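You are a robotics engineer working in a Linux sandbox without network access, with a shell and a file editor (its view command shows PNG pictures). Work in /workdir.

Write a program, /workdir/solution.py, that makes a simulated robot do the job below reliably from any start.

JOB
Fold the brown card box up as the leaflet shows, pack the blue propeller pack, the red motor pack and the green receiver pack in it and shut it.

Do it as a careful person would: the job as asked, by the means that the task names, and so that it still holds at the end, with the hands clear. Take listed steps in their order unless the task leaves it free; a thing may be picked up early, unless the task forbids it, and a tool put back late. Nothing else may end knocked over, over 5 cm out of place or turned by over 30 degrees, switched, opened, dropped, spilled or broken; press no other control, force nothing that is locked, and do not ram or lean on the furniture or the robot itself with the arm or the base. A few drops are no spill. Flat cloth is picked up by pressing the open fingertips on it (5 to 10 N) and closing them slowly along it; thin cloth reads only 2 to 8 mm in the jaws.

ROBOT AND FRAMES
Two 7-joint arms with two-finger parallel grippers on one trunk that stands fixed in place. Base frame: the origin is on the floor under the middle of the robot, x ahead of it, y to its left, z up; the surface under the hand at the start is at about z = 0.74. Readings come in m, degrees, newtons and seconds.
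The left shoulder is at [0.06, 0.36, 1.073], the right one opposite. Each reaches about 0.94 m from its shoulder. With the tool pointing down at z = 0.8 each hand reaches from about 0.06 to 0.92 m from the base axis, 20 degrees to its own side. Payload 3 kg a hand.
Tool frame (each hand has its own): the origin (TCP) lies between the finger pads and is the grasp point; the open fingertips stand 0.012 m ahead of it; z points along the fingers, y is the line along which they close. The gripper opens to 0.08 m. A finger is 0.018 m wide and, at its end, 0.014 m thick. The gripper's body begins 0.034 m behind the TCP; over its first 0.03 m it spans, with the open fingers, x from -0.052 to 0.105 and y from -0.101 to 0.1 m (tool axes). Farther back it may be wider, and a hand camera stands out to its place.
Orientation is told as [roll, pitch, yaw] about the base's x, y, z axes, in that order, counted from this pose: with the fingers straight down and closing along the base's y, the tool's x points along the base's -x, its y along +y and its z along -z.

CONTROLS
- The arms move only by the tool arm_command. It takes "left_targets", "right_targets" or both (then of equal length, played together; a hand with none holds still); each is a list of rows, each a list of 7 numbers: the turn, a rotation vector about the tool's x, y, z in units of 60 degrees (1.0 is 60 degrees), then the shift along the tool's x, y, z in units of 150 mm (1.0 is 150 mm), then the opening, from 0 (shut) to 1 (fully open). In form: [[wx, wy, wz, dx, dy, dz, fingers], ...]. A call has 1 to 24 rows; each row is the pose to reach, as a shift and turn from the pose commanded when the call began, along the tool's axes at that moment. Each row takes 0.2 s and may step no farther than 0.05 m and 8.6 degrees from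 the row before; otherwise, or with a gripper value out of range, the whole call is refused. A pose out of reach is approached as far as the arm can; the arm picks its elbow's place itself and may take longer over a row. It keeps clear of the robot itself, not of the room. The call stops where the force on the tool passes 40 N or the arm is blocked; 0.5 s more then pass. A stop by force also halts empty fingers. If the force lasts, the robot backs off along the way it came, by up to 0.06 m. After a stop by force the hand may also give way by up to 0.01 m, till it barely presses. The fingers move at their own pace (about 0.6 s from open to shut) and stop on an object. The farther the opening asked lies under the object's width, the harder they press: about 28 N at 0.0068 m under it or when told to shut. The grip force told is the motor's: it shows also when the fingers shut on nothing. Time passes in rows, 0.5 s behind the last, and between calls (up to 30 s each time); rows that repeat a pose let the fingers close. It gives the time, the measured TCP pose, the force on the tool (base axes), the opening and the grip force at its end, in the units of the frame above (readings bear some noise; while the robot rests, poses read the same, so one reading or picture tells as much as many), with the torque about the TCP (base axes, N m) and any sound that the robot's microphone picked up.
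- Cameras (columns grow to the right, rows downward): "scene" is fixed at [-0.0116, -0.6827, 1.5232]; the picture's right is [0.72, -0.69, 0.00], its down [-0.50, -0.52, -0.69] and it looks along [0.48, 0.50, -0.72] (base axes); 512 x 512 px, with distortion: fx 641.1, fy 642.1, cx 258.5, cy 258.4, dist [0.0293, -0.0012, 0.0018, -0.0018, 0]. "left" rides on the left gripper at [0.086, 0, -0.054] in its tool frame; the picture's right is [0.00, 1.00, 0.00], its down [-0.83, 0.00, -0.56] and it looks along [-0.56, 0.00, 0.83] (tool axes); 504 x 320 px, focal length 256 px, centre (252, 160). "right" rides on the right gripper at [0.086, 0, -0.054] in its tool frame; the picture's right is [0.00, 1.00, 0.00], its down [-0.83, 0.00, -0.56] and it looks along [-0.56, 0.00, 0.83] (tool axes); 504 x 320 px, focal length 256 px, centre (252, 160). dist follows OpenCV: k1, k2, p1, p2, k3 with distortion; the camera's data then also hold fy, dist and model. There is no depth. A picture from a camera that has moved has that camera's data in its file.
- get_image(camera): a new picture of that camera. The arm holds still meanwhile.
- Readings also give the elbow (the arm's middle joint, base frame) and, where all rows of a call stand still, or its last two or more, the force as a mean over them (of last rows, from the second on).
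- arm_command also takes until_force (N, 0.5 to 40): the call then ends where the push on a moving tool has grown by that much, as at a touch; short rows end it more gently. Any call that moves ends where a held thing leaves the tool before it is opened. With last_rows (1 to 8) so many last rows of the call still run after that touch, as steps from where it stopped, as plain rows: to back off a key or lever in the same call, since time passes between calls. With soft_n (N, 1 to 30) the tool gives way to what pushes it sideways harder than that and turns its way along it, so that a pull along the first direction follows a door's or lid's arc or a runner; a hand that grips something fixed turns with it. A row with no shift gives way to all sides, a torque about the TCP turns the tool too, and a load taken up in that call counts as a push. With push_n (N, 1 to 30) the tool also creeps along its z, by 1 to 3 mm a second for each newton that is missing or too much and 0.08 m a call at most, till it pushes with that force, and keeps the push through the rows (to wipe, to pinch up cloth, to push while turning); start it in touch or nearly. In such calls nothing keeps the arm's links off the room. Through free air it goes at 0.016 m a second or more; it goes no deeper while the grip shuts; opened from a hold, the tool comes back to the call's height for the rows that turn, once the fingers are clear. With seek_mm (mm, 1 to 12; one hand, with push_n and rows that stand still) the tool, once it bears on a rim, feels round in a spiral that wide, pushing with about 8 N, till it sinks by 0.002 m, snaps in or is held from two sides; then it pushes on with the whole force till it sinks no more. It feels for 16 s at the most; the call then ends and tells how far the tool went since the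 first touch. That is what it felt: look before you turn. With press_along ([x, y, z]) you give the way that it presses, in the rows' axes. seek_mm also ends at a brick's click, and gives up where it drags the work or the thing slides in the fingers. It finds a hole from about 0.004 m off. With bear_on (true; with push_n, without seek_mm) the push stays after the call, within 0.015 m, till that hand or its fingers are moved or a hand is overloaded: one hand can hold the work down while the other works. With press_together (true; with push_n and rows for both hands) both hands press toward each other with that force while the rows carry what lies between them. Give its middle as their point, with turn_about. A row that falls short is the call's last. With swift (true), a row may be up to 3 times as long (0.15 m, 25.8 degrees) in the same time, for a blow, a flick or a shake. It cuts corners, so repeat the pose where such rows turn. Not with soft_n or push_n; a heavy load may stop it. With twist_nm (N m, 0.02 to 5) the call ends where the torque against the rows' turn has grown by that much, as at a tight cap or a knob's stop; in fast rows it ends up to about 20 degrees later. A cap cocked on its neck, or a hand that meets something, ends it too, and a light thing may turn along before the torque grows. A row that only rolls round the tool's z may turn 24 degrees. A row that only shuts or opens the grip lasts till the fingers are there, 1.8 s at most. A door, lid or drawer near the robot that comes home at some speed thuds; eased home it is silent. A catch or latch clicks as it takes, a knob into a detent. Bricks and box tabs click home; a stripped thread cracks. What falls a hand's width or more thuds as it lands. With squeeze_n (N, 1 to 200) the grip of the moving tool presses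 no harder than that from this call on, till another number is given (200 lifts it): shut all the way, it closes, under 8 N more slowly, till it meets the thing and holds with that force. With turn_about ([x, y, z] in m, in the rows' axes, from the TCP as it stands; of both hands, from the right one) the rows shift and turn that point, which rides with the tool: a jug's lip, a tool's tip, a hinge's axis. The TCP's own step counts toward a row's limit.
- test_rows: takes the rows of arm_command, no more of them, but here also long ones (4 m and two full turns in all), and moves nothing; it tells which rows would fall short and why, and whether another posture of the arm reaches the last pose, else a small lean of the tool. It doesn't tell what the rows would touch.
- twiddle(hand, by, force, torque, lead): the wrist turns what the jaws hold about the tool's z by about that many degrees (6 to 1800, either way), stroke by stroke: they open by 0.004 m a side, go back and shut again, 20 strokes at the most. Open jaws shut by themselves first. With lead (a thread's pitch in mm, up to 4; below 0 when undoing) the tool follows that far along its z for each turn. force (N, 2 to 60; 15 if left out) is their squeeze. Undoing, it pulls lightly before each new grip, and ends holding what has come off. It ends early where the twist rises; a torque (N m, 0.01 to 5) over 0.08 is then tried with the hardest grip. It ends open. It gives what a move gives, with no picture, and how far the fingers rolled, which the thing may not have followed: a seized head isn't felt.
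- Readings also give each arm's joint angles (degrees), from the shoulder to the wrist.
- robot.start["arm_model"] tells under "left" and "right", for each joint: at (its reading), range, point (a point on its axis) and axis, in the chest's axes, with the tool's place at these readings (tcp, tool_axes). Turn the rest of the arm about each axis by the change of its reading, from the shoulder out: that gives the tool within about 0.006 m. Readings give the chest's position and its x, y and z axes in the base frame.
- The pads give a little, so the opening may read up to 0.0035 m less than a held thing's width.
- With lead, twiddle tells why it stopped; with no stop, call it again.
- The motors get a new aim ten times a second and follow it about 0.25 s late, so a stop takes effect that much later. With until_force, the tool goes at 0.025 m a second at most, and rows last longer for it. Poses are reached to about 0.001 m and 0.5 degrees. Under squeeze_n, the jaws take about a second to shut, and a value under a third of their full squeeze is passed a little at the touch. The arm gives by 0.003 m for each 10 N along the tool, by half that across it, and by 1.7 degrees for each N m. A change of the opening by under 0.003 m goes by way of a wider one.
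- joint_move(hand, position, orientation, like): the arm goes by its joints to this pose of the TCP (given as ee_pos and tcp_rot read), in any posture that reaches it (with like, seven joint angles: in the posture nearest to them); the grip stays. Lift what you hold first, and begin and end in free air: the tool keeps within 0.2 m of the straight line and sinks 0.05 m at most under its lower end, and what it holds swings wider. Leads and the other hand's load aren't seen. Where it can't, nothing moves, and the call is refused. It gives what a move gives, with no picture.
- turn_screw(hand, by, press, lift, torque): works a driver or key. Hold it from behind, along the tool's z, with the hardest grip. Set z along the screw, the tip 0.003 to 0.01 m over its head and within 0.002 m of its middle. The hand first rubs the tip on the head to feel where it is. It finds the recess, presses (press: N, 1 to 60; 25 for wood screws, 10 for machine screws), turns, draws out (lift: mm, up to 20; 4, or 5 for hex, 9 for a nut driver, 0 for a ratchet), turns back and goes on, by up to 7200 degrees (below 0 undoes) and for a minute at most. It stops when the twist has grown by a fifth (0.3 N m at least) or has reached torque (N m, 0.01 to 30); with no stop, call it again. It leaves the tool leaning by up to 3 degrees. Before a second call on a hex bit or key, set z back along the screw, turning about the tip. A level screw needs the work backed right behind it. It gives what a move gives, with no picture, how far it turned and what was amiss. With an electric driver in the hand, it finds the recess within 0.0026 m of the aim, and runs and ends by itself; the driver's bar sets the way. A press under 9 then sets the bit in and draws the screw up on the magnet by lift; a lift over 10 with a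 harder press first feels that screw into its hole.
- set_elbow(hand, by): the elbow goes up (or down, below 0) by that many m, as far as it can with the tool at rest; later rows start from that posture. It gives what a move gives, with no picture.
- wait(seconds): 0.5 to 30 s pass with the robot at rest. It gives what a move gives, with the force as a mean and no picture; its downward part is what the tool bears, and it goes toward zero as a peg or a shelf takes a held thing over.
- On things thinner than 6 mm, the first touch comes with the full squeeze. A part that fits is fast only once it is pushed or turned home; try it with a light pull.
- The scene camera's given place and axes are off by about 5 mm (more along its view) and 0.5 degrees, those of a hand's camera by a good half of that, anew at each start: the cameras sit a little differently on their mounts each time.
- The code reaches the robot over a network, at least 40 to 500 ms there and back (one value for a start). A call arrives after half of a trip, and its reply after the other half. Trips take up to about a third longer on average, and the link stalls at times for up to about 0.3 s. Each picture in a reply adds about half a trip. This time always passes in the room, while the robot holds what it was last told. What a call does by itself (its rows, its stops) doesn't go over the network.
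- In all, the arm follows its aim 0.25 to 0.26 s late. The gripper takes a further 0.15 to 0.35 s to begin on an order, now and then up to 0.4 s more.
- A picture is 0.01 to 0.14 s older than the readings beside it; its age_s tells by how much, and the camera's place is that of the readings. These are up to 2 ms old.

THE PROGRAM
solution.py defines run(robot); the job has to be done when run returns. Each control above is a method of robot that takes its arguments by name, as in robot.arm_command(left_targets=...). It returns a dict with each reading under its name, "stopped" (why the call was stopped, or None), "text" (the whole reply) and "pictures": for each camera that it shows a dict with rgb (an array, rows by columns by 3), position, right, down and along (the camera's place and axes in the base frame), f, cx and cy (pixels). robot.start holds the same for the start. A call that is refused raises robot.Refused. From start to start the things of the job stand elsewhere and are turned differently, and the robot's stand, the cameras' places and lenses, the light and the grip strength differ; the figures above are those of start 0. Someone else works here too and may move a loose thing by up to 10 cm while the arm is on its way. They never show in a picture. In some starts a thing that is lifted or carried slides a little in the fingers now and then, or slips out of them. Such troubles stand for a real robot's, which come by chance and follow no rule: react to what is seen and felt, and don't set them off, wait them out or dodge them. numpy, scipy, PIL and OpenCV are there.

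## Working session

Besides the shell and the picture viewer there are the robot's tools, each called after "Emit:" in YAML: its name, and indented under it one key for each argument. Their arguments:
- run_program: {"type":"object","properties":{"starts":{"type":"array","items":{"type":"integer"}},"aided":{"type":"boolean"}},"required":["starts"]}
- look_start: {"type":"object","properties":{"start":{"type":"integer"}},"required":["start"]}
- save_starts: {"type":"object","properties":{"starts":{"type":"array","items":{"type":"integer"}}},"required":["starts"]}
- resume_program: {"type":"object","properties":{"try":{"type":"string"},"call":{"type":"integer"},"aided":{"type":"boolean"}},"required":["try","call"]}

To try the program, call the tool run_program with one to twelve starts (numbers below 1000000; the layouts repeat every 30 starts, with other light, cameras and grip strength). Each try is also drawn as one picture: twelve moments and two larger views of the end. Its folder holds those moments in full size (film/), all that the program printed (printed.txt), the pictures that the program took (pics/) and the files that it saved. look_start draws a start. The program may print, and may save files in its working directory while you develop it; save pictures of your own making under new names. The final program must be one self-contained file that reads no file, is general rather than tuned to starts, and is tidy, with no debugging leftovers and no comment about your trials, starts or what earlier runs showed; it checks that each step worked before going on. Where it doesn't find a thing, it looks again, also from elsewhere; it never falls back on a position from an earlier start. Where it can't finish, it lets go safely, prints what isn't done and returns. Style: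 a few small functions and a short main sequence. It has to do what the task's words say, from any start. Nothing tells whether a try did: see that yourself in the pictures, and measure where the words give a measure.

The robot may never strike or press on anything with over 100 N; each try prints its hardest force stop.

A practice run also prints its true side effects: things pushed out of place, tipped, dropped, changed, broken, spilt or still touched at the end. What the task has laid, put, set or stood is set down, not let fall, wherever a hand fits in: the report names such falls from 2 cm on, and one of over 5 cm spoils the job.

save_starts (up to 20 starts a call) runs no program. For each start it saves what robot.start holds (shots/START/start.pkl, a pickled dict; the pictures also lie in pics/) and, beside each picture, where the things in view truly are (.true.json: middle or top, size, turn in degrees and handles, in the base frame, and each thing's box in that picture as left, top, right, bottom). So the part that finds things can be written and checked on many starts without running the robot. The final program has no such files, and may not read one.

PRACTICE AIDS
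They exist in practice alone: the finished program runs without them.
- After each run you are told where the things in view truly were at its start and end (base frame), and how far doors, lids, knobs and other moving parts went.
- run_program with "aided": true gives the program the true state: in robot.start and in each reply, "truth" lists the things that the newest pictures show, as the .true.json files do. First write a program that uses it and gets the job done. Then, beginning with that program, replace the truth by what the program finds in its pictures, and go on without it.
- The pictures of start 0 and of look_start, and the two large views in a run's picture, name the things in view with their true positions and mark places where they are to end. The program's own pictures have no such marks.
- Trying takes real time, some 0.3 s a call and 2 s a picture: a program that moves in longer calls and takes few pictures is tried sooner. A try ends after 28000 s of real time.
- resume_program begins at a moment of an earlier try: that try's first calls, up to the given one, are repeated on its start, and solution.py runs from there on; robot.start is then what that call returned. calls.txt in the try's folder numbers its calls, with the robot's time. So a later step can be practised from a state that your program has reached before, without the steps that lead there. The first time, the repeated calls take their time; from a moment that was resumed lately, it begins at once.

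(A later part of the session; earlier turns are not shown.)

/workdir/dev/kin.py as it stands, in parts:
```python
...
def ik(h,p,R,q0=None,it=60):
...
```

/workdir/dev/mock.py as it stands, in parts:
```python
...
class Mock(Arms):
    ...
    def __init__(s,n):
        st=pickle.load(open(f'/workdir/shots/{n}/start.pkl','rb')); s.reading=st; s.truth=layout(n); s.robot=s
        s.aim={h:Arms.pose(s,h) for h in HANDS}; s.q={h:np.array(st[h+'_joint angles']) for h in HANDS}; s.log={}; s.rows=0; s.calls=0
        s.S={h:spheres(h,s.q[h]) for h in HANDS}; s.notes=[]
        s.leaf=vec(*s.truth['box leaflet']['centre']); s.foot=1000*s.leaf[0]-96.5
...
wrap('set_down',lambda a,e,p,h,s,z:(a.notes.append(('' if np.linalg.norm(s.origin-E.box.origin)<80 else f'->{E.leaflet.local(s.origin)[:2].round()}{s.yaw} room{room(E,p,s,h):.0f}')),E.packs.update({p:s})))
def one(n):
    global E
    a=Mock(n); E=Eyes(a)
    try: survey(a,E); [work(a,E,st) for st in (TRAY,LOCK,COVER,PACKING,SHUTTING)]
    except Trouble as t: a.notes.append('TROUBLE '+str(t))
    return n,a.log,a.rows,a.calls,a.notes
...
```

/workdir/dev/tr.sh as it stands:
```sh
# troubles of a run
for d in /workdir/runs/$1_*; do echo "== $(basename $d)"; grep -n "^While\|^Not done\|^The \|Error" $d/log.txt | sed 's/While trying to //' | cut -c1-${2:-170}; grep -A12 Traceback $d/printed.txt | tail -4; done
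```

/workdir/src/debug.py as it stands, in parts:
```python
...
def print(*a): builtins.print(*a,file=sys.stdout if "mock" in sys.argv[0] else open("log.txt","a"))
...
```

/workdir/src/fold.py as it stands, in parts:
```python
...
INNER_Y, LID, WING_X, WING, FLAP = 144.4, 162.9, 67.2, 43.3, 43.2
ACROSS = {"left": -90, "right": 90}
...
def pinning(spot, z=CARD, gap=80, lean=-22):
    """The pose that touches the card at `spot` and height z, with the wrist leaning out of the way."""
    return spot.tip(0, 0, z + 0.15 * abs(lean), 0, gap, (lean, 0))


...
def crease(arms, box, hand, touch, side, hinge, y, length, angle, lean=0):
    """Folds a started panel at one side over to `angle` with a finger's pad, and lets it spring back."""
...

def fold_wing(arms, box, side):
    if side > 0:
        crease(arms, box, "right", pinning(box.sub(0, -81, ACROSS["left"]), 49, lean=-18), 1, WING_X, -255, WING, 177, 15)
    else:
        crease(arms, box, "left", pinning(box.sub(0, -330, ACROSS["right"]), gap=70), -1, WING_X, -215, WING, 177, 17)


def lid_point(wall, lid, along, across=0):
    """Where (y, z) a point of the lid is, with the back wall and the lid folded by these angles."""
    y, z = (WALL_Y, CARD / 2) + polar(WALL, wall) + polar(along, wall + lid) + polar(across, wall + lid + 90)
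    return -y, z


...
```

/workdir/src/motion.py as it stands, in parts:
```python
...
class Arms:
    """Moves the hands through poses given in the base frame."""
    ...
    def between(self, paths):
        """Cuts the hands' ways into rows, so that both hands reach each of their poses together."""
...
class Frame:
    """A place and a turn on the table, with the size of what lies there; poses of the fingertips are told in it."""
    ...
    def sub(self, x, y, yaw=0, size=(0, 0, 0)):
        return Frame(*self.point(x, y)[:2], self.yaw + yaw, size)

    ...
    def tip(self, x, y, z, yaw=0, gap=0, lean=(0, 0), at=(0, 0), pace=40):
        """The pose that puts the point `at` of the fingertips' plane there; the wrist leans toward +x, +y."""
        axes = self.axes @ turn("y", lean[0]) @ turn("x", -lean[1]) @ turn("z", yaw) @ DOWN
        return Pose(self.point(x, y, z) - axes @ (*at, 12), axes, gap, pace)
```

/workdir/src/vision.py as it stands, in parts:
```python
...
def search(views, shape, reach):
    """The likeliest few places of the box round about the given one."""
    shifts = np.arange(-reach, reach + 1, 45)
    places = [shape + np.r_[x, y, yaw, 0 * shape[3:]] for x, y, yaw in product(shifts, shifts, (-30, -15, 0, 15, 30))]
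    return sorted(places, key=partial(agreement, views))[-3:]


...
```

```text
truly, parts that move: brown card box left side turns from 90 (shut) to 0 (open) degrees: -0 at the start, -0 to 125.4 on the way, 89.6 at the end; brown card box left back ear turns from 90 (shut) to 0 (open) degrees: 0 at the start, 0 to 166.7 on the way, 89.4 at the end; brown card box back wall turns from 90 (shut) to 0 (open) degrees: -0 at the start, -0.5 to 90.5 on the way, 87.4 at the end; brown card box left front ear turns from 90 (shut) to 0 (open) degrees: -0 at the start, -0 to 165.2 on the way, 89.6 at the end; brown card box front wall turns from 90 (shut) to 0 (open) degrees: -0 at the start, -0.4 to 90.3 on the way, 89.5 at the end; brown card box right side turns from 90 (shut) to 0 (open) degrees: -0 at the start, -0.2 to 129.2 on the way, 90 at the end; brown card box right back ear turns from 90 (shut) to 0 (open) degrees: 0 at the start, 0 to 169.2 on the way, 89.5 at the end; brown card box wall top turns from 90 (shut) to 0 (open) degrees: -0 at the start, -0.1 to 96.2 on the way, 93.8 at the end

start 72: the program ran to its end; ended at 840 s after 328 calls; force stops 2, the hardest at 40 N; side effects: none; picture: runs/113_start72/film.png
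truly, at the start (base frame, m): brown card box middle [0.364, -0.151, 0.741], turned -167.0 degrees; blue propeller pack middle [0.595, 0.117, 0.749], turned -24.0 degrees; brown card box inside top [0.364, -0.153, 0.743], turned -167.0 degrees; red motor pack middle [0.38, 0.115, 0.75], turned 64.0 degrees; green receiver pack middle [0.476, 0.095, 0.748], turned -102.0 degrees; brown card box left back ear middle [0.483, -0.238, 0.741], turned to 0.0 degrees (shut 90.0, open 0.0); brown card box back wall middle [0.389, -0.261, 0.741], turned to -0.0 degrees (shut 90.0, open 0.0); box leaflet middle [0.649, -0.22, 0.873], turned -90.0 degrees; brown card box left side middle [0.458, -0.129, 0.741], turned to -0.0 degrees (shut 90.0, open 0.0); brown card box left lid wing middle [0.498, -0.349, 0.741], turned to 0.0 degrees (shut 90.0, open 0.0); brown card box lid middle [0.413, -0.365, 0.741], turned to 0.0 degrees (shut 90.0, open 0.0); brown card box right back ear middle [0.294, -0.282, 0.741], turned to 0.0 degrees (shut 90.0, open 0.0); brown card box right side middle [0.269, -0.173, 0.741], turned to -0.0 degrees (shut 90.0, open 0.0); brown card box right lid wing middle [0.329, -0.388, 0.741], turned to 0.0 degrees (shut 90.0, open 0.0); brown card box left front ear middle [0.433, -0.02, 0.741], turned to -0.0 degrees (shut 90.0, open 0.0); brown card box front wall middle [0.338, -0.042, 0.741], turned to -0.0 degrees (shut 90.0, open 0.0)
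truly, at the end (base frame, m): brown card box middle [0.368, 0.187, 0.741], turned -180.0 degrees; blue propeller pack middle [0.595, 0.117, 0.749], turned -24.0 degrees; brown card box inside top [0.368, 0.185, 0.743], turned -180.0 degrees; red motor pack middle [0.504, 0.144, 0.75], turned -90.0 degrees; green receiver pack middle [0.544, 0.064, 0.748], turned -90.0 degrees; brown card box lid flap middle [0.369, -0.104, 0.842], turned to 19.2 degrees (shut 90.0, open 0.0); brown card box left lid wing middle [0.44, -0.013, 0.802], turned to 77.2 degrees (shut 90.0, open 0.0); brown card box wall top middle [0.368, 0.271, 0.791], turned to 93.1 degrees (shut 90.0, open 0.0); brown card box lid middle [0.369, -0.021, 0.784], turned to 32.2 degrees (shut 90.0, open 0.0); brown card box right lid wing middle [0.301, -0.013, 0.802], turned to 89.2 degrees (shut 90.0, open 0.0); brown card box front wall middle [0.368, 0.274, 0.766], turned to 89.5 degrees (shut 90.0, open 0.0); brown card box left front ear middle [0.41, 0.271, 0.765], turned to 89.6 degrees (shut 90.0, open 0.0); brown card box inner wall middle [0.368, 0.267, 0.766], turned to 86.1 degrees (shut 90.0, open 0.0); brown card box right front ear middle [0.326, 0.27, 0.766], turned to 89.6 degrees (shut 90.0, open 0.0); brown card box left back ear middle [0.411, 0.104, 0.767], turned to 89.5 degrees (shut 90.0, open 0.0); brown card box left side middle [0.439, 0.187, 0.767], turned to 91.0 degrees (shut 90.0, open 0.0)
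truly, parts that move: brown card box left back ear turns from 90 (shut) to 0 (open) degrees: 0 at the start, 0 to 167.7 on the way, 89.5 at the end; brown card box back wall turns from 90 (shut) to 0 (open) degrees: -0 at the start, -3.6 to 2.8 on the way, -2.1 at the end; brown card box left side turns from 90 (shut) to 0 (open) degrees: -0 at the start, -0 to 126.9 on the way, 91 at the end; brown card box left lid wing turns from 90 (shut) to 0 (open) degrees: 0 at the start, 0 to 150.9 on the way, 77.2 at the end; brown card box lid turns from 90 (shut) to 0 (open) degrees: 0 at the start, -0.4 to 91.7 on the way, 32.2 at the end; brown card box right back ear turns from 90 (shut) to 0 (open) degrees: 0 at the start, 0 to 167.2 on the way, 76.7 at the end; brown card box right side turns from 90 (shut) to 0 (open) degrees: -0 at the start, -0 to 127.4 on the way, 89.7 at the end; brown card box right lid wing turns from 90 (shut) to 0 (open) degrees: 0 at the start, 0 to 171.9 on the way, 89.2 at the end

start 73: the program ran to its end; ended at 837 s after 367 calls; force stops 0; side effects: none; picture: runs/113_start73/film.png
truly, at the start (base frame, m): brown card box middle [0.396, -0.158, 0.741], turned 173.0 degrees; blue propeller pack middle [0.332, 0.1, 0.749], turned -175.0 degrees; brown card box inside top [0.396, -0.16, 0.743], turned 173.0 degrees; red motor pack middle [0.425, 0.095, 0.75], turned 38.0 degrees; green receiver pack middle [0.537, 0.042, 0.748], turned 158.0 degrees; box leaflet middle [0.649, -0.22, 0.873], turned -90.0 degrees; light switch middle [0.736, 0.16, 1.15], turned to 9.0 degrees (shut -9.0, open 9.0); brown card box left back ear middle [0.478, -0.281, 0.741], turned to 0.0 degrees (shut 90.0, open 0.0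); brown card box back wall middle [0.381, -0.269, 0.741], turned to -0.0 degrees (shut 90.0, open 0.0); brown card box left lid wing middle [0.453, -0.39, 0.741], turned to 0.0 degrees (shut 90.0, open 0.0); brown card box left side middle [0.492, -0.17, 0.741], turned to -0.0 degrees (shut 90.0, open 0.0); brown card box lid middle [0.368, -0.375, 0.741], turned to 0.0 degrees (shut 90.0, open 0.0); label carton middle [0.683, -0.275, 1.249], turned -94.0 degrees; bearing carton middle [0.683, -0.012, 1.243], turned -87.0 degrees; lens carton middle [0.683, -0.191, 1.247], turned -89.0 degrees; lamp strip carton middle [0.683, -0.367, 1.262], turned -87.0 degrees
truly, at the end (base frame, m): brown card box middle [0.374, 0.038, 0.741], turned 178.0 degrees; brown card box wall top middle [0.377, 0.122, 0.792], turned to 91.9 degrees (shut 90.0, open 0.0); brown card box lid flap middle [0.377, 0.113, 0.771], turned to 86.9 degrees (shut 90.0, open 0.0); brown card box front wall middle [0.377, 0.125, 0.767], turned to 89.4 degrees (shut 90.0, open 0.0); brown card box inner wall middle [0.377, 0.118, 0.767], turned to 87.3 degrees (shut 90.0, open 0.0); brown card box lid middle [0.374, 0.031, 0.792], turned to 92.7 degrees (shut 90.0, open 0.0); brown card box left lid wing middle [0.441, 0.032, 0.772], turned to 89.3 degrees (shut 90.0, open 0.0); brown card box back wall middle [0.371, -0.049, 0.767], turned to 87.5 degrees (shut 90.0, open 0.0); brown card box left side middle [0.446, 0.036, 0.767], turned to 89.4 degrees (shut 90.0, open 0.0); brown card box right lid wing middle [0.307, 0.037, 0.772], turned to 89.3 degrees (shut 90.0, open 0.0); brown card box right side middle [0.303, 0.041, 0.767], turned to 89.4 degrees (shut 90.0, open 0.0); box leaflet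 middle [0.649, -0.22, 0.873], turned -90.0 degrees; light switch middle [0.736, 0.16, 1.15], turned to 9.0 degrees (shut -9.0, open 9.0); lens carton middle [0.683, -0.191, 1.247], turned -89.0 degrees; skid carton middle [0.683, -0.103, 1.255], turned -92.0 degrees; label carton middle [0.683, -0.275, 1.249], turned -94.0 degrees
truly, parts that move: light switch turns from -9 (shut) to 9 (open) degrees: 9 at the start, 9 to 9 on the way, 9 at the end; brown card box left back ear turns from 90 (shut) to 0 (open) degrees: 0 at the start, 0 to 166.3 on the way, 89.4 at the end; brown card box back wall turns from 90 (shut) to 0 (open) degrees: -0 at the start, -0.6 to 90.5 on the way, 87.5 at the end; brown card box left lid wing turns from 90 (shut) to 0 (open) degrees: 0 at the start, 0 to 172 on the way, 89.3 at the end; brown card box left side turns from 90 (shut) to 0 (open) degrees: -0 at the start, -0 to 125.8 on the way, 89.4 at the end; brown card box lid turns from 90 (shut) to 0 (open) degrees: 0 at the start, -1.4 to 92.7 on the way, 92.7 at the end; brown card box inner wall turns from 90 (shut) to 0 (open) degrees: 0 at the start, 0 to 111 on the way, 87.3 at the end; brown card box wall top turns from 90 (shut) to 0 (open) degrees: -0 at the start, -0.1 to 97.5 on the way, 91.9 at the end

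start 89: the program ran to its end; ended at 864 s after 412 calls; force stops 1, the hardest at 40 N; side effects: none; picture: runs/113_start89/film.png
truly, at the start (base frame, m): brown card box middle [0.458, -0.207, 0.741], turned -173.0 degrees; blue propeller pack middle [0.398, 0.103, 0.749], turned -32.0 degrees; brown card box inside top [0.459, -0.209, 0.743], turned -173.0 degrees; red motor pack middle [0.412, 0.029, 0.75], turned -174.0 degrees; green receiver pack middle [0.527, 0.074, 0.748], turned -71.0 degrees; brown card box left lid wing middle [0.57, -0.418, 0.741], turned to 0.0 degrees (shut 90.0, open 0.0); brown card box lid middle [0.483, -0.425, 0.741], turned to 0.0 degrees (shut 90.0, open 0.0); brown card box left back ear middle [0.567, -0.307, 0.741], turned to 0.0 degrees (shut 90.0, open 0.0); brown card box back wall middle [0.471, -0.318, 0.741], turned to -0.0 degrees (shut 90.0, open 0.0); box leaflet middle [0.701, -0.236, 0.873], turned -90.0 degrees; brown card box lid flap middle [0.495, -0.526, 0.741], turned to 0.0 degrees (shut 90.0, open 0.0); brown card box right lid wing middle [0.397, -0.438, 0.741], turned to 0.0 degrees (shut 90.0, open 0.0); brown card box right back ear middle [0.375, -0.329, 0.741], turned to 0.0 degrees (shut 90.0, open 0.0); brown card box left side middle [0.555, -0.196, 0.741], turned to -0.0 degrees (shut 90.0, open 0.0); brown card box inner wall middle [0.439, -0.038, 0.741], turned to 0.0 degrees (shut 90.0, open 0.0); connector carton middle [0.733, -0.457, 1.24], turned -92.0 degrees
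truly, at the end (base frame, m): brown card box wall top middle [0.427, 0.01, 0.793], turned to 82.5 degrees (shut 90.0, open 0.0); brown card box lid flap middle [0.427, 0.002, 0.772], turned to 87.3 degrees (shut 90.0, open 0.0); brown card box inner wall middle [0.427, 0.007, 0.768], turned to 96.6 degrees (shut 90.0, open 0.0); brown card box front wall middle [0.428, 0.014, 0.767], turned to 89.5 degrees (shut 90.0, open 0.0); brown card box lid middle [0.424, -0.08, 0.793], turned to 92.4 degrees (shut 90.0, open 0.0); brown card box left lid wing middle [0.492, -0.079, 0.773], turned to 88.3 degrees (shut 90.0, open 0.0); brown card box back wall middle [0.421, -0.161, 0.767], turned to 87.5 degrees (shut 90.0, open 0.0); brown card box left side middle [0.496, -0.076, 0.767], turned to 89.2 degrees (shut 90.0, open 0.0); brown card box right lid wing middle [0.357, -0.074, 0.773], turned to 89.6 degrees (shut 90.0, open 0.0); brown card box right side middle [0.353, -0.07, 0.767], turned to 90.4 degrees (shut 90.0, open 0.0); box leaflet middle [0.701, -0.236, 0.873], turned -90.0 degrees; lamp strip carton middle [0.733, -0.367, 1.262], turned -87.0 degrees; connector carton middle [0.733, -0.457, 1.24], turned -92.0 degrees
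truly, parts that move: brown card box left lid wing turns from 90 (shut) to 0 (open) degrees: 0 at the start, 0 to 171.1 on the way, 88.3 at the end; brown card box lid turns from 90 (shut) to 0 (open) degrees: 0 at the start, -0.5 to 92.4 on the way, 92.4 at the end; brown card box left back ear turns from 90 (shut) to 0 (open) degrees: 0 at the start, 0 to 166 on the way, 89.7 at the end; brown card box back wall turns from 90 (shut) to 0 (open) degrees: -0 at the start, -1.1 to 90.5 on the way, 87.5 at the end; brown card box lid flap turns from 90 (shut) to 0 (open) degrees: 0 at the start, -3.7 to 107.3 on the way, 87.3 at the end; brown card box right lid wing turns from 90 (shut) to 0 (open) degrees: 0 at the start, 0 to 172 on the way, 89.6 at the end; brown card box right back ear turns from 90 (shut) to 0 (open) degrees: 0 at the start, 0 to 166.5 on the way, 89.5 at the end; brown card box left side turns from 90 (shut) to 0 (open) degrees: -0 at the start, -0 to 122.4 on the way, 89.2 at the end
```

```bash
cd /workdir && bash dev/tr.sh 113 190 | grep -v "is folded, packed" | grep -B1 -v "^==" | grep -v "^--"; grep -n "^SEE" runs/113_start72/log.txt | tail -14 | cut -c1-200
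```

```text
== 113_start61
315:pack the green receiver pack: the green receiver pack slipped out of the fingers
== 113_start76
11:lay the blank straight: the fingers met something on their way round the green receiver pack
302:pack the red motor pack: the red motor pack slipped out of the fingers
== 113_start89
24:lay the blank straight: the red motor pack is not in the fingers
123:SEE[138] box True 0.96 [362.1 -91.2  -0.6] err [-0.1 -0.2  0.1] nbe92/93 B[230 210] R[139 237] G[180 158]
131:SEE[147] box True 0.97 [362.  -91.4  -0.6] err [ 0.2 -0.3  0.1] fbe92/92 B[230 210] R[139 237] G[180 158]
151:SEE[168] box True 0.95 [361.8 -91.3  -0.6] err [-0.  -0.1  0.1] FW36/39 wt26/18 iw1/6 B[230 210] R[139 237] G[180 158]
161:SEE[179] box True 0.95 [363.5 -92.   -0.2] err [-0.1 -0.3  0. ] FW89/90 wt85/80 iw95/99 fs90/89 ns90 B[230 209] R[139 236] G[179 157]
168:SEE[187] box True 0.97 [365.7  15.6   0.2] err [-0.1  0.5  0.3] B[229 100] R[138 128] G[178  48]
192:SEE[212] box True 0.81 [365.   17.3  -0.5] err [-0.2 -0.1  0. ] fw43/18 B[228 101] R[137 128] G[178  49]
212:SEE[233] box True 0.82 [366.1  17.2  -1. ] err [-0.  -0.3  0.3] fw43/18 B[226 103] R[135 129] G[176  50]
222:SEE[244] box True 0.85 [374.7  21.6  -7.1] err [-0.4 -0.3  0.1] fw79/77 B[206 121] R[113 138] G[162  63]
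233:SEE[256] box True 0.82 [375.9  21.2  -7.3] err [-0.  -0.1  0.1] nw92/90 B[204 122] R[110 138] G[161  64]
244:SEE[268] box True 0.81 [375.9  20.3  -7.4] err [-0.1 -0.7 -0.2] bw9 l0/14 B[204 124] R[110 139] G[161  65]
258:SEE[283] box True 0.94 [379.   66.4  -6.4] err [-0.   0.4  0.1] wt85/95 iw95/84 bw7 l0/11 f27/0 B[208  74] R[115  91] G[164  16]
275:SEE[301] box True 0.83 [385.2  74.8  -6.6] err [ 0.1 -0.2 -0.1] wt85/94 iw95/85 bw21 l0/32 f62/42 B[203  65] R[110  82] G[158   7]
290:SEE[317] box True 0.8 [400.3 187.   -3.8] err [-1.4  0.1  0.3] wt85/95 iw95/85 bw20 l0/31 f43/19 nbe92/77 B[198 -58] R[106 -36] G[ 150 -114]
297:SEE[325] box True 0.79 [368.3 186.6   0. ] err [ 0.  -0.1 -0.1] wt85/93 iw95/86 l0/32 f41/19 B[226 -70] R[136 -43] G[ 175 -123]
```

```bash
cd /workdir && sed -n '169,243p' runs/113_start72/log.txt | cut -c1-175 | grep -v "travel"
```

```text
[189] pin:227 L[ -32.7 -212.4    5.7] g79.9/0 F[-2 10 25] b[ 0 -1  0]-0 fs=89 ns=89 iw=99 
[190] pin:231 L[ -32.7 -212.4    5.6] g79.9/0 F[-3  5 28] b[ 0 -1  0]-0 fs=89 ns=89 iw=99 
[191] pin:231 L[ -32.7 -212.4    5.6] g79.9/0 F[-3  0 29] b[ 0 -1  0]-0 fs=89 ns=89 iw=99 
[192] lift_edge:279 lF[-3  1 29] R[ 124.8 -256.1    2.3] g0.3/24 F[0 0 0] b[ 0 -1  0]-0 fs=89 ns=89 iw=99 
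[193] lift_edge:284 lF[-3  1 29] R[ 123.9 -256.2    1.8] g0.3/23 F[0 0 0] b[ 0 -1  0]-0 fs=89 ns=89 iw=99 
[194] lift_edge:284 R[ 124.6 -257.2    0.9] g0.3/1 F[1 0 1] b[ 0 -1  0]-0 fs=89 ns=89 iw=99 ['stopped in row 3 (right hand): the force on the tool passed its limit at 40 N (th
[195] lift_edge:284 lF[0 1 3] b[ 0 -1  0]-0 fs=89 ns=89 iw=99 
[196] lift_edge:284 L[ -32.9 -212.2    5.8] g79.7/0 F[ 2 -5 21] R[ 124.  -256.5    0.6] g0.1/1 F[ 1 -1  3] b[ 0 -1  0]-0 fs=89 ns=89 iw=99 
[197] lift_edge:284 lF[ 3 -5 22] R[ 122.9 -256.     0.7] g0.1/0 F[2 0 2] b[ 0 -1  0]-0 fs=89 ns=89 iw=99 
[198] lift_edge:284 lF[ 2 -5 21] R[ 121.5 -255.8    0.5] g0.1/0 F[2 0 3] b[ 0 -1  0]-0 fs=89 ns=89 iw=99 
[199] lift_edge:284 lF[ 2 -5 22] R[ 120.1 -255.8    0.6] g0.1/0 F[0 0 0] b[ 0 -1  0]-0 fs=89 ns=89 iw=99 
[200] lift_edge:284 lF[ 2 -5 22] R[ 118.8 -255.8    0.7] g0.1/0 F[0 0 0] b[ 0 -1  0]-0 fs=89 ns=89 iw=99 
[201] lift_edge:284 lF[ 2 -4 22] R[ 118.4 -256.2    1.1] g0.2/0 F[ 4 -1  0] b[0 0 0]-0 fs=89 ns=89 iw=99 
[202] lift_edge:284 lF[ 1 -4 22] R[ 117.8 -256.5    1.3] g0.2/0 F[ 7 -1  1] b[0 0 0]-0 fs=89 ns=89 iw=99 
[203] lift_edge:284 lF[ 0 -3 23] R[ 117.3 -256.7    0.9] g0.2/0 F[8 0 0] b[0 0 0]-0 fs=89 ns=89 iw=99 
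[204] lift_edge:284 lF[-2 -1 23] R[ 116.3 -256.8    0.9] g0.2/1 F[11 -2  2] b[0 0 0]-0 fs=89 ns=89 iw=99 
[205] lift_edge:284 lF[-3  1 24] R[ 115.7 -256.6    0.9] g0.2/0 F[13 -3  1] b[-1  0  0]-0 fs=89 ns=89 iw=99 
[206] lift_edge:284 lF[-5  1 23] R[ 114.6 -256.8    0.8] g0.2/0 F[14 -2  1] b[-1  0  0]-1 fs=89 ns=89 iw=99 
[207] lift_edge:284 lF[-7  1 24] R[ 113.4 -257.     0.8] g0.2/0 F[16 -3  0] b[-1  0  0]-1 fs=89 ns=89 iw=99 
[208] lift_edge:286 lF[-7  1 24] R[  93.7 -256.2   29.9] g0.1/0 F[0 0 1] b[-1  0  0]-1 fs=89 fw=18 ns=89 iw=99 
[209] crack:296 lF[-7  0 23] R[ 126.9 -256.4    9.6] g0.1/0 F[0 0 1] b[-1  0  0]-1 fs=89 fw=18 ns=89 iw=99 
SEE[212] box True 0.81 [365.   17.3  -0.5] err [-0.2 -0.1  0. ] fw43/18 B[228 101] R[137 128] G[178  49]
[214] pin:227 R[  35.4 -260.8    6.6] g79.6/0 F[-5 -1 23] b[0 0 0]-1 fs=89 fw=18 ns=89 
[215] pin:231 R[  35.4 -260.8    6.5] g79.6/0 F[-1 -2 32] b[0 0 0]-1 fs=89 fw=18 ns=89 
[216] pin:231 R[  35.4 -260.7    6.5] g79.6/0 F[ 4 -1 28] b[0 0 0]-1 fs=89 fw=18 ns=89 
[217] lift_edge:279 L[-125.8 -215.3    1.6] g0.0/24 F[0 0 0] rF[ 4 -2 28] b[0 0 0]-1 fs=89 fw=18 ns=89 
[218] lift_edge:284 L[-125.7 -215.6    1.5] g0.0/23 F[0 0 0] rF[ 4 -2 27] b[0 1 0]-1 fs=89 fw=18 ns=89 
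[219] lift_edge:284 L[-124.6 -215.2    0.3] g0.0/23 F[0 0 0] rF[ 4 -1 28] b[0 1 0]-1 fs=89 fw=18 ns=89 
[220] lift_edge:284 L[-122.3 -215.9    1.6] g0.0/24 F[0 0 0] rF[ 4 -1 28] b[0 1 0]-1 fs=89 fw=18 ns=89 
[221] lift_edge:284 L[-121.5 -215.     0.3] g0.0/23 F[0 0 0] rF[ 4 -2 27] b[0 1 0]-1 fs=89 fw=18 ns=89 
[222] lift_edge:284 L[-119.4 -215.9    0.5] g0.0/24 F[0 0 0] rF[ 4 -1 28] b[0 1 0]-1 fs=89 fw=18 ns=89 
[223] lift_edge:284 L[-119.1 -215.8    0.6] g0.0/24 F[-2  0  0] rF[ 4 -2 28] b[0 1 0]-1 fs=89 fw=18 ns=89 
[224] lift_edge:284 L[-119.  -215.7    0.5] g0.0/24 F[-6  0  0] rF[ 4 -1 27] b[0 1 0]-1 fs=89 fw=18 ns=89 
[225] lift_edge:284 L[-119.  -215.7    0.5] g0.0/23 F[-9  1  1] rF[ 4 -1 27] b[0 1 0]-1 fs=89 fw=18 ns=89 
[226] lift_edge:284 L[-118.9 -215.5    0.5] g0.0/23 F[-12   1   2] rF[ 5 -1 27] b[0 1 0]-1 fs=89 fw=18 ns=89 
[227] lift_edge:284 L[-118.6 -215.1    0.7] g0.0/23 F[-14   1   0] rF[ 5 -1 27] b[1 1 0]-1 fs=89 fw=18 ns=89 
[228] lift_edge:284 L[-118.5 -215.     0.5] g0.0/24 F[-17   3   3] rF[ 5 -2 27] b[1 1 0]-1 fs=89 fw=18 ns=89 
[229] lift_edge:286 L[ -99.8 -215.1   32.3] g0.0/24 F[-5 -2  0] rF[ 7  0 26] b[4 1 0]-1 fs=89 fw=18 ns=89 nw=54 
[230] crack:296 L[-127.  -215.7   10.2] g0.0/24 F[ 0  1 -1] rF[ 7  0 27] b[4 1 0]-1 fs=89 fw=18 ns=89 nw=26 
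SEE[233] box True 0.82 [366.1  17.2  -1. ] err [-0.  -0.3  0.3] fw43/18 B[226 103] R[135 129] G[176  50]
[235] pin:227 L[  0.6 -81.5  50.8] g79.0/0 F[-3  0 15] b[0 0 0]0 fs=89 fw=18 ns=90 FW=90 iw=99 wt=80 
[236] pin:231 L[  0.7 -82.   50.6] g79.1/0 F[-1  1 22] b[0 0 0]0 fs=89 fw=18 ns=90 FW=90 iw=99 wt=80 
[237] pin:231 L[  1.  -82.1  50.4] g78.3/0 F[-3  1 26] b[0 0 0]0 fs=89 fw=18 ns=91 FW=90 iw=99 wt=80 
[238] crease:317 lF[-2  1 25] R[  90.  -255.5    7.8] g49.6/0 F[0 0 2] b[0 0 0]0 fs=89 fw=18 ns=91 FW=90 iw=99 wt=80 
[239] crease:319 lF[-6  2 25] R[  40.9 -256.3   35.3] g50.7/2 F[ 5 -3  1] b[9 5 4]-6 t3 bw=3 fs=91 fw=69 nbe=66 ns=91 nw=26 iw=99 wt=80 
[240] crease:319 lF[-5  2 24] R[  12.7 -255.1    9.7] g50.4/2 F[ 2  0 12] b[9 5 4]-6 t2 bw=2 fs=91 fw=151 nbe=64 ns=91 nw=26 iw=99 wt=80 
[241] crease:320 lF[-5  1 24] R[  52.7 -253.5   71.9] g49.8/0 F[0 1 0] b[9 5 2]-6 t2 bw=2 fs=92 fw=77 nbe=64 ns=91 nw=26 iw=99 wt=80 
SEE[244] box True 0.85 [374.7  21.6  -7.1] err [-0.4 -0.3  0.1] fw79/77 B[206 121] R[113 138] G[162  63]
[247] pin:227 R[  -0.8 -329.1    6. ] g69.6/0 F[-7  5 34] b[0 0 0]0 fs=92 fw=77 nbe=74 ns=91 nw=26 wt=80 
[248] pin:231 R[  -0.8 -329.1    6.1] g69.6/0 F[-1  0 26] b[0 0 0]0 fs=92 fw=77 nbe=74 ns=91 nw=26 wt=80 
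[249] crease:317 L[ -90.  -217.2    9.6] g50.1/0 F[1 0 0] rF[-1  0 27] b[0 0 0]0 fs=92 fw=77 nbe=74 ns=91 nw=26 iw=99 
[250] crease:319 L[ -41.4 -216.    35.6] g50.8/2 F[-5  2  3] rF[-1  0 25] b[1 0 0]0 fs=92 fw=77 nbe=74 ns=91 nw=92 iw=99 
[251] crease:319 L[ -10.2 -216.1    9.7] g50.2/0 F[ 0 -1  4] rF[-1  0 26] b[1 0 0]0 fs=91 fw=77 nbe=74 ns=91 nw=172 iw=99 
[252] crease:320 L[ -54.5 -216.9   73. ] g50.0/0 F[0 1 0] rF[-1  1 26] b[1 0 0]0 fs=91 fw=77 nbe=74 ns=91 nw=90 iw=99 
SEE[256] box True 0.82 [375.9  21.2  -7.3] err [-0.  -0.1  0.1] nw92/90 B[204 122] R[110 138] G[161  64]
[258] pin:227 L[-0.7 75.7 58.8] g79.8/0 F[-4  0 21] b[0 0 0]0 fs=91 fw=77 ns=91 nw=90 FW=90 iw=98 wt=81 
[259] pin:231 L[-0.7 75.5 58.5] g79.8/0 F[-4  0 24] b[0 0 0]0 fs=91 fw=77 ns=91 nw=90 FW=90 iw=94 wt=85 
[260] lift_lid:460 lF[-2  0 24] R[  66.5 -262.8   15.7] g39.9/0 F[0 0 0] b[0 0 0]0 fs=91 fw=77 ns=91 nw=90 FW=90 iw=92 wt=87 
[261] grip:142 lF[-3  0 24] R[  66.7 -263.2   15.6] g2.9/12 F[ 0 -1  0] b[0 1 0]0 fs=91 fw=90 ns=91 nw=90 FW=90 iw=92 wt=88 
[262] lift_lid:463 lF[ 0  0 24] R[  66.2 -241.    85. ] g2.8/12 F[1 2 0] b[ 0 -1  2]-1 t2 fs=91 fw=90 l=25 ns=89 nw=90 FW=90 iw=91 wt=89 
[263] lift_lid:463 lF[-2  0 24] R[  65.5 -246.3   74.5] g2.8/12 F[1 2 0] b[ 0 -1  2]-1 t1 fs=91 fw=90 l=23 ns=89 nw=90 FW=90 iw=91 wt=89 
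[264] grip:142 lF[ 0 -1 24] R[  65.7 -246.8   74.3] g30.2/0 F[0 0 0] b[ 0 -1  2]-1 t1 fs=91 fw=77 l=15 ns=89 nw=90 FW=89 iw=91 wt=89 
[265] lift_lid:465 lF[-1 -2 23] R[  65.4 -221.1  146.6] g30.2/0 F[-1  0  0] b[ 0 -1  2]-1 t1 fs=91 fw=77 l=15 ns=89 FW=89 iw=91 wt=89 
```

```bash
cd /workdir && cat dev/v7.py | head -40; cat dev/v6.py | head -50
```

```text
import sys; sys.path.insert(0,'dev')
exec(open("dev/v1.py").read().split("if __name__")[0])
def overlay(w,shape):
    im=np.ascontiguousarray(w.rgb.copy()); c=np.dstack([np.uint8(255*w.card)]*3); c[w.seen<0.5]=(0,0,120)
    m=w.silhouette(placed(shape)); e=m-cv2.erode(m,np.ones((3,3)))
    im[e>0]=(255,255,0); c[e>0]=(255,0,0)
    return np.hstack([np.rot90(im,2),np.rot90(c,2)])
if __name__=='__main__':
    rows=[]
    for a in sys.argv[1:]:
        run,i=a.split(':'); G=groups(glob.glob(f'runs/{run}')[0]); S=true_shapes(G); g=G[int(i)]
        r=[overlay(View(v['cam'],picture(v),np.zeros(7)),S[int(i)]) for v in g]
        rows.append(np.hstack(r+[0*r[0]]*(2-len(r))))
    Image.fromarray(np.vstack(rows)).save('/tmp/m.png')
import sys,time; sys.path.insert(0,'dev')
exec(open("dev/v1.py").read().split("if __name__")[0])
np.set_printoptions(precision=1,suppress=True,linewidth=200)
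Pack = namedtuple("Pack", "name size berth channel purity")
PACKS = (Pack("green receiver pack", (58, 34, 17), (-28, 26), 1, 0.2), Pack("red motor pack", (44, 40, 20), (33, 26), 0, 0.5),
         Pack("blue propeller pack", (84, 34, 18), (0, -37), 2, 0.27))
class Replay:
    def look(s,c): return picture(s.g[HANDS.index(c)])
_r=refine
def refine(*a):
    global FIT; r=_r(*a); FIT=r[2]; return r
def ab(k): return ''.join(w[0] for w in k.split())
for run in sys.argv[1:]:
    G=groups(run); S=true_shapes(G); A=Replay(); e=Eyes(A); V=[]; FS=[]; ER=[]; t=time.time()
    for g in G[:3]: A.g=g; V+=e.views()
    print(run,e.find_things(V[:2]),e.find_things(V),(e.shape-S[2])[:3],e.leaflet.origin,len(e.packs),round(time.time()-t,1))
    for i,(g,T) in enumerate(zip(G,S)):
        if i<3 or g[0]['tag'][0]=='pack': continue
        A.g=g; t=time.time(); ex=dict(g[0]['tag'][1])
        if ex.get('front wall')==58: ex={'front wall':47,'wall top':17,'inner wall':4}
        ok=e.see_box(ex,[v['cam'] for v in g]); d=e.shape-T; FS.append(FIT); ER.append(d[:3])
        bad=[f"{ab(k)}{a:.0f}/{b:.0f}" for k,a,b in zip(FOLDS,e.shape[3:],T[3:]) if abs(a-b)>(5 if k in ex else 8) and k in truth_of(g) and not (ab(k) in('wt','iw') and e.box.fold['front wall']>80)]
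        if not ok or FIT<0.8 or np.abs(d[:2]).max()>2 or bad: print('  ',i,ok,round(FIT,2),d[:3],[ab(k) for k in ex],*bad,round(time.time()-t,1))
    print('   fits',np.percentile(FS,[0,10,50]).round(2).tolist(),'err',np.median(ER,0),np.std(ER,0))
```

```bash
cd /workdir && cat > dev/wings.py <<'E'
import glob,re,sys
for r in sys.argv[1:]:
  for f in sorted(glob.glob(f'/workdir/runs/{r}_start*/log.txt')):
    L=open(f).read().split('\n'); i=next((i for i,l in enumerate(L) if 'crease' in l and re.search(r' R\[',l)),None)
    if i is None: continue
    g=lambda l,k:(re.search(rf' {k}=(-?\d+)',l) or [0,'?'])[1]
    b=lambda l:re.sub(r'\s+',' ',(re.search(r' b\[.*?\]-?\d+( t\d+)?',l) or [''])[0])
    pf=lambda l:re.sub(r'\s+',' ',(re.search(r'lF\[.*?\]',l) or [''])[0])
    print(f[14:26].strip('/l'),'fw',g(L[i],'fw'),'nw',g(L[i],'nw'),pf(L[i]),re.sub(r'\s+',' ',re.search(r'R\[.*?\]',L[i])[0]),'|',b(L[i+1]),g(L[i+1],'fw'),'nbe',g(L[i+1],'nbe'),'|',g(L[i+2],'fw'),g(L[i+3],'fw'),b(L[i+3]))
E
python3 dev/wings.py 105 109 112 113
```

```text
105_start1 fw 21 nw ? lF[-1 2 27] R[ 90.5 -256.5 9.8] |  b[ 1 -2 0]-1 87 nbe 84 | 170 87  b[ 1 -2 0]-1
105_start11 fw 21 nw ? lF[-2 0 29] R[ 90.7 -255.7 9.4] |  b[ 1 -2 -1]-0 90 nbe ? | 172 91  b[ 1 -2 -1]-1
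105_start15 fw 21 nw ? lF[-2 1 28] R[ 89.5 -255.6 9.6] |  b[ 1 -1 0]-1 90 nbe 86 | 171 89  b[ 1 -1 0]-1
105_start16 fw 26 nw ? lF[ 1 1 25] R[ 91. -256. 9.3] |  b[ 1 -1 -1]-0 90 nbe 85 | 172 90  b[ 1 -1 -1]-0
105_start18 fw 25 nw ? lF[-2 1 24] R[ 90.6 -254.1 9.8] |  b[ 2 -1 -1]-1 89 nbe ? | 172 89  b[ 2 -1 -1]-2
105_start2 fw 17 nw ? lF[ 0 2 27] R[ 90.9 -254.5 10. ] |  b[ 1 -2 0]-1 90 nbe ? | 172 91  b[ 1 -2 0]-1
105_start23 fw 18 nw ? lF[-1 1 27] R[ 90. -255.1 8.8] |  b[ 1 -1 0]-1 90 nbe ? | 172 89  b[ 1 -1 0]-1
105_start24 fw 16 nw ? lF[-1 1 27] R[ 87.3 -256.5 8.3] |  b[0 0 0]-0 91 nbe 85 | 171 89  b[1 0 0]-0
105_start26 fw 18 nw ? lF[ 0 2 27] R[ 90.2 -255.3 9. ] |  b[ 2 -2 0]-0 91 nbe 86 | 172 89  b[ 2 -2 0]-0
105_start29 fw 24 nw ? lF[-1 0 25] R[ 90.2 -255.8 8.4] |  b[0 0 0]-1 89 nbe ? | 172 89  b[0 0 0]-1
105_start8 fw 16 nw ? lF[ 0 1 25] R[ 90.6 -254.7 8.9] |  b[ 1 0 -1]-0 89 nbe 84 | 172 89  b[ 1 0 -1]-0
105_start9 fw 22 nw ? lF[-1 0 24] R[ 91.3 -254.8 8.7] |  b[ 0 -1 0]-0 92 nbe 87 | 172 90  b[1 0 0]-0
109_start33 fw 17 nw ? lF[-4 1 27] R[ 90.2 -254. 9. ] |  b[1 0 0]-1 91 nbe ? | 172 90  b[1 0 0]-1
109_start34 fw 24 nw ? lF[ 0 1 27] R[ 90.9 -254.1 8.8] |  b[ 0 -1 0]-0 90 nbe 84 | 170 89  b[ 0 -1 0]-0
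109_start36 fw 25 nw ? lF[-2 2 29] R[ 90.2 -254.7 8.4] |  b[ 0 0 -1]-1 89 nbe 85 | 172 89  b[ 1 0 -1]-1
109_start37 fw 17 nw ? lF[-1 0 28] R[ 89.5 -256.1 8.6] |  b[ 0 -1 0]-1 91 nbe 86 | 172 89  b[ 0 -1 0]-1
109_start40 fw 23 nw ? lF[-1 1 27] R[ 90.9 -257.3 9.1] |  b[0 0 0]-0 90 nbe 85 | 172 89  b[1 0 0]-0
109_start42 fw 26 nw ? lF[-3 1 29] R[ 91.6 -254.7 10.2] |  b[0 0 0]0 90 nbe 86 | 172 90  b[0 0 0]-1
109_start43 fw 23 nw ? lF[-3 0 26] R[ 90. -254.2 9.2] |  b[ 1 -1 0]-1 90 nbe ? | 172 90  b[ 1 -1 0]-1
109_start44 fw 28 nw ? lF[-1 2 26] R[ 88.8 -253.5 10.3] |  b[0 0 0]-0 90 nbe 86 | 172 91  b[0 0 0]-0
109_start46 fw 20 nw ? lF[-2 1 28] R[ 89.2 -254.5 9.3] |  b[ 2 -1 0]-1 90 nbe ? | 171 90  b[ 2 -1 0]-2
109_start49 fw 25 nw ? lF[-1 1 28] R[ 89.6 -255.3 9.6] |  b[0 0 0]-1 90 nbe 82 | 172 90  b[1 0 0]-1
109_start57 fw 20 nw ? lF[-2 1 27] R[ 90.6 -255. 9.7] |  b[ 1 -1 0]-1 90 nbe 86 | 172 91  b[ 1 -1 0]-1
112_start60 fw 24 nw ? lF[-1 -1 26] R[ 90.1 -253.5 9.3] |  b[ 2 -1 0]-2 86 nbe 85 | 170 89  b[ 2 -1 0]-2
112_start62 fw 25 nw ? lF[-1 0 29] R[ 90.3 -254.7 9.5] |  b[ 2 -2 0]-1 89 nbe ? | 172 89  b[ 2 -2 0]-1
112_start68 fw 20 nw ? lF[ 0 1 26] R[ 91.7 -256.9 11.2] |  b[ 1 -1 0]-1 90 nbe 85 | 172 90  b[ 1 -1 0]-1
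112_start71 fw 19 nw ? lF[ 0 0 27] R[ 91.3 -255.1 10.5] |  b[ 2 -2 0]-1 89 nbe 87 | 172 88  b[ 2 -2 0]-1
112_start75 fw 20 nw ? lF[-2 -1 26] R[ 89.5 -255.4 9.8] |  b[2 0 0]-1 88 nbe 86 | 172 90  b[2 0 0]-1
112_start77 fw 23 nw ? lF[-3 0 27] R[ 89.8 -254.7 9.9] |  b[ 2 -1 0]-1 87 nbe ? | 171 89  b[ 2 -1 0]-1
112_start78 fw 25 nw ? lF[-1 1 27] R[ 89.4 -253.8 9.9] |  b[ 1 -1 -1]-1 90 nbe 86 | 172 88  b[ 2 -1 -1]-1
112_start80 fw 24 nw ? lF[-2 1 25] R[ 90.5 -255. 8.7] |  b[ 0 -1 0]-1 89 nbe 85 | 172 90  b[ 0 -1 0]-1
112_start81 fw 23 nw ? lF[-2 1 27] R[ 91.9 -254.4 9.1] |  b[ 2 -2 0]-1 89 nbe 86 | 172 89  b[ 2 -2 0]-1
112_start82 fw 21 nw ? lF[-2 0 26] R[ 89.7 -255.1 8.8] |  b[ 2 -1 0]-1 90 nbe 84 | 170 89  b[ 2 -1 0]-1
112_start85 fw 24 nw ? lF[-1 -1 26] R[ 89.2 -255.1 8. ] |  b[ 1 -1 -1]-0 90 nbe 87 | 172 89  b[ 1 -1 -1]-1
112_start88 fw 20 nw ? lF[-1 2 29] R[ 90.5 -255.7 8.8] |  b[ 0 -1 0]0 90 nbe ? | 172 90  b[ 0 -1 0]-1
113_start105 fw 24 nw ? lF[-1 2 24] R[ 92. -255.1 9.3] |  b[ 0 -1 0]-0 89 nbe 86 | 172 89  b[ 1 -1 0]-0
113_start111 fw 24 nw ? lF[-2 0 26] R[ 91.5 -255.5 10.6] |  b[2 0 0]-1 87 nbe 81 | 172 89  b[2 0 0]-1
113_start61 fw 24 nw ? lF[-2 1 27] R[ 90.1 -255.7 7.7] |  b[ 1 -1 -1]-1 88 nbe 87 | 172 91  b[ 1 -1 -1]-1
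113_start66 fw 22 nw ? lF[-3 1 27] R[ 90.1 -254.7 7.9] |  b[ 0 -1 -1]0 91 nbe 86 | 172 90  b[ 1 -1 -1]-1
113_start67 fw 26 nw ? lF[-2 1 26] R[ 89.9 -255.7 10.5] |  b[ 2 -1 0]-1 88 nbe 86 | 166 86  b[ 4 -1 0]-2
113_start70 fw 17 nw ? lF[-1 0 26] R[ 90.5 -254.3 8.1] |  b[ 2 -1 0]-1 88 nbe 85 | 172 89  b[ 2 -1 0]-1
113_start72 fw 18 nw ? lF[-2 1 25] R[ 90. -255.5 7.8] |  b[9 5 4]-6 t3 69 nbe 66 | 151 77  b[9 5 2]-6 t2
113_start73 fw 24 nw ? lF[-2 -2 26] R[ 90.2 -255.4 8.6] |  b[ 1 -1 0]-1 90 nbe ? | 172 90  b[ 1 -1 0]-1
113_start76 fw 21 nw ? lF[-1 1 27] R[ 89.8 -255.1 9.9] |  b[ 1 -1 0]-2 85 nbe ? | 171 88  b[ 2 -1 0]-2
113_start87 fw 24 nw ? lF[-2 0 25] R[ 90.8 -253.1 11. ] |  b[ 2 -1 0]-0 91 nbe 84 | 172 89  b[ 2 -1 0]-1
113_start89 fw 26 nw ? lF[-2 2 29] R[ 89.8 -252.9 9. ] |  b[ 1 0 -1]-1 90 nbe 83 | 171 88  b[ 2 0 -1]-1
113_start92 fw 20 nw ? lF[-1 0 26] R[ 90.6 -254.4 8.4] |  b[ 1 -1 -1]-1 88 nbe ? | 172 90  b[ 1 -1 -1]-1
```

```bash
cd /workdir && sed -n '90,140p' dev/mock.py; cp src/fold.py /tmp/fold_before.py; python3 - <<'E'
p='src/fold.py'
s=open(p).read()
old=s[s.index('def fold_wing('):s.index('def lid_point')]
s=s.replace(old,'''def fold_wing(arms, box, side):
    crease(arms, box, "left", pinning(box.sub(0, -330, ACROSS["right"]), gap=70), side, WING_X, -215, WING, 177, 17)


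''')
open(p,'w').write(s)
E
time python3 dev/mock.py -k 19 21 3 22 0 29 12 2>&1 | cut -c1-330 | grep -i "wing\|^[0-9]"
```

```text
    global E
    a=Mock(n); E=Eyes(a)
    try: survey(a,E); [work(a,E,st) for st in (TRAY,LOCK,COVER,PACKING,SHUTTING)]
    except Trouble as t: a.notes.append('TROUBLE '+str(t))
    return n,a.log,a.rows,a.calls,a.notes
if __name__=='__main__':
    N=[int(x) for x in sys.argv[1:] if x!='-k'] or range(30)
    with Pool(2) as p: out=p.map(one,N)
    for o in out: print(o[0],o[2],' '.join(o[4]))
    for tag in dict.fromkeys(t for o in out for t in o[1]):
        line=tag.ljust(30)
        for k,lim in(('arms',20),('joint',3),('leaf',10),('shelf',20),('table',4)):
            v=sorted((o[1][tag][k][0],o[0],o[1][tag][k][1]) for o in out if tag in o[1]); bad=[x[1] for x in v if x[0]<lim]
            if bad: line+=f" {k} {v[0][0]}@{v[0][1]}:{v[0][2]} BAD{bad[:8]}{len(bad)}"
        if 'BAD' in line: print(line)
19 2204 square[ 514. -137.] slide[514. -70.] b0/0 room65  r0/-90 room47  g0/180 room81 
21 2201 square[ 514. -112.] slide[514. -70.] b0/180 room42  r0/0 room101  g0/90 room20 
3 2305 r0/0 room60 ->[ 50. 280.]-90 room18 square[ 464. -171.] slide[ 464. -100.] b0/0 room95  r0/0 room18  g0/180 room70 
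22 2208 square[ 466. -156.] slide[466. -99.] b0/180 room61  r0/0 room81  g0/180 room19 
0 2222 square[ 414. -162.] slide[414. -91.] b0/0 room36  r0/180 room104  g0/0 room19 
29 2492 g0/0 room60 ->[ 50. 280.]-90 room18 r0/90 room24 ->[ 50. 340.]-180 room21 b0/0 room130 ->[-20. 280.]-90 room23 square[ 416. -207.] shove56 slide[416. -91.] b0/0 room23  r0/90 room21  g0/0 room18 
12 2425 g0/0 room44 ->[-10. 280.]-90 room33 r0/0 room107 ->[-50. 360.]-90 room19 square[ 364. -151.] shove61 slide[364.  15.] b0/0 room21  r0/0 room38  g0/0 room40 
start_wing/crack_across        arms 2@19:l7-l5 BAD[19, 21, 3, 12, 22]5
fold_wing/crease               arms -15@19:l7-l6 BAD[19, 21]2 joint -533@19:l4[494.  30. 841.] BAD[19, 21]2
shut/swing_lid                 arms -77@19:l6-l7 BAD[19, 21]2 joint -645@19:l4[514.  15. 929.] BAD[19, 21]2
real	0m40.803s
user	1m15.995s
sys	0m0.213s
```

```bash
cd /workdir && cat > /tmp/r.py <<'E'
import sys; sys.argv=['mock']
exec(open('/workdir/dev/mock.py').read().split("def one(n)")[0])
a=Mock(19)
def elbow(p,h='left'):
    q=np.array(a.reading[h+'_joint angles']); p0=a.aim[h]
    for pose in Arms.between(a,{h:[p._replace(place=p.place+(0,0,60),pace=30),p._replace(pace=30)]})[h]: q,e=ik(h,pose.place/1000,pose.axes,q,it=25)
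    return f"{q[3]:.0f}"+(f"!{1000*e:.0f}" if e>0.002 else '')
for x,y in ((414,-91),(464,-100),(464,-70),(464,-50),(514,-70),(514,-40),(514,-20),(514,0)):
    b=Frame(x,y,0); o=[]
    for side,yy,lean in((-1,-215,17),(1,-215,17),(1,-205,17),(1,-205,22)):
        o.append(elbow(b.tip(side*90,yy,9,ACROSS['left'],50,(0,lean))))
    o.append('crack '+elbow(pinning(b.sub(-35,-211),lean=-20))+' '+elbow(b.sub(-WING_X,-216,180).tip(50,0,0,180)))
    print(x,y,o)
E
python3 /tmp/r.py; python3 - <<'E'
import glob
for f in sorted(glob.glob('/workdir/runs/11[23]_start*/joints.txt')):
    J=[eval(l) for l in open(f)]
    print(f[14:27],min(j[1][3] for j in J),min(j[2][3] for j in J),sum(j[3] for j in J),end=' | ')
E
```

```text
414 -91 ['97', '67', '70', '75', 'crack 83 85']
464 -100 ['89', '42', '50', '57', 'crack 73 75']
464 -70 ['96', '60', '64', '68', 'crack 83 85']
464 -50 ['101', '67', '71', '75', 'crack 89 91']
514 -70 ['89', '30!3', '39', '49', 'crack 75 77']
514 -40 ['97', '53', '58', '63', 'crack 84 86']
514 -20 ['101', '62', '65', '69', 'crack 89 92']
514 0 ['105', '68', '71', '75', 'crack 94 97']
112_start60/j 81.9 126.8 0 | 112_start62/j 100.1 116.0 0 | 112_start68/j 81.7 123.7 0 | 112_start71/j 95.7 104.6 0 | 112_start75/j 101.1 131.7 0 | 112_start77/j 72.9 116.3 0 | 112_start78/j 111.6 131.5 0 | 112_start80/j 82.7 107.7 0 | 112_start81/j 74.2 102.3 0 | 112_start82/j 73.2 117.4 0 | 112_start85/j 72.6 119.0 0 | 112_start88/j 73.1 118.3 0 | 113_start105/ 100.8 131.2 0 | 113_start111/ 74.2 102.3 0 | 113_start61/j 81.5 127.5 0 | 113_start66/j 96.1 104.9 0 | 113_start67/j 109.2 132.9 0 | 113_start70/j 110.7 133.4 0 | 113_start72/j 109.3 123.2 0 | 113_start73/j 109.7 131.1 0 | 113_start76/j 110.8 131.1 0 | 113_start87/j 82.4 125.4 0 | 113_start89/j 79.2 126.7 0 | 113_start92/j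 98.5 116.3 0 | 
```

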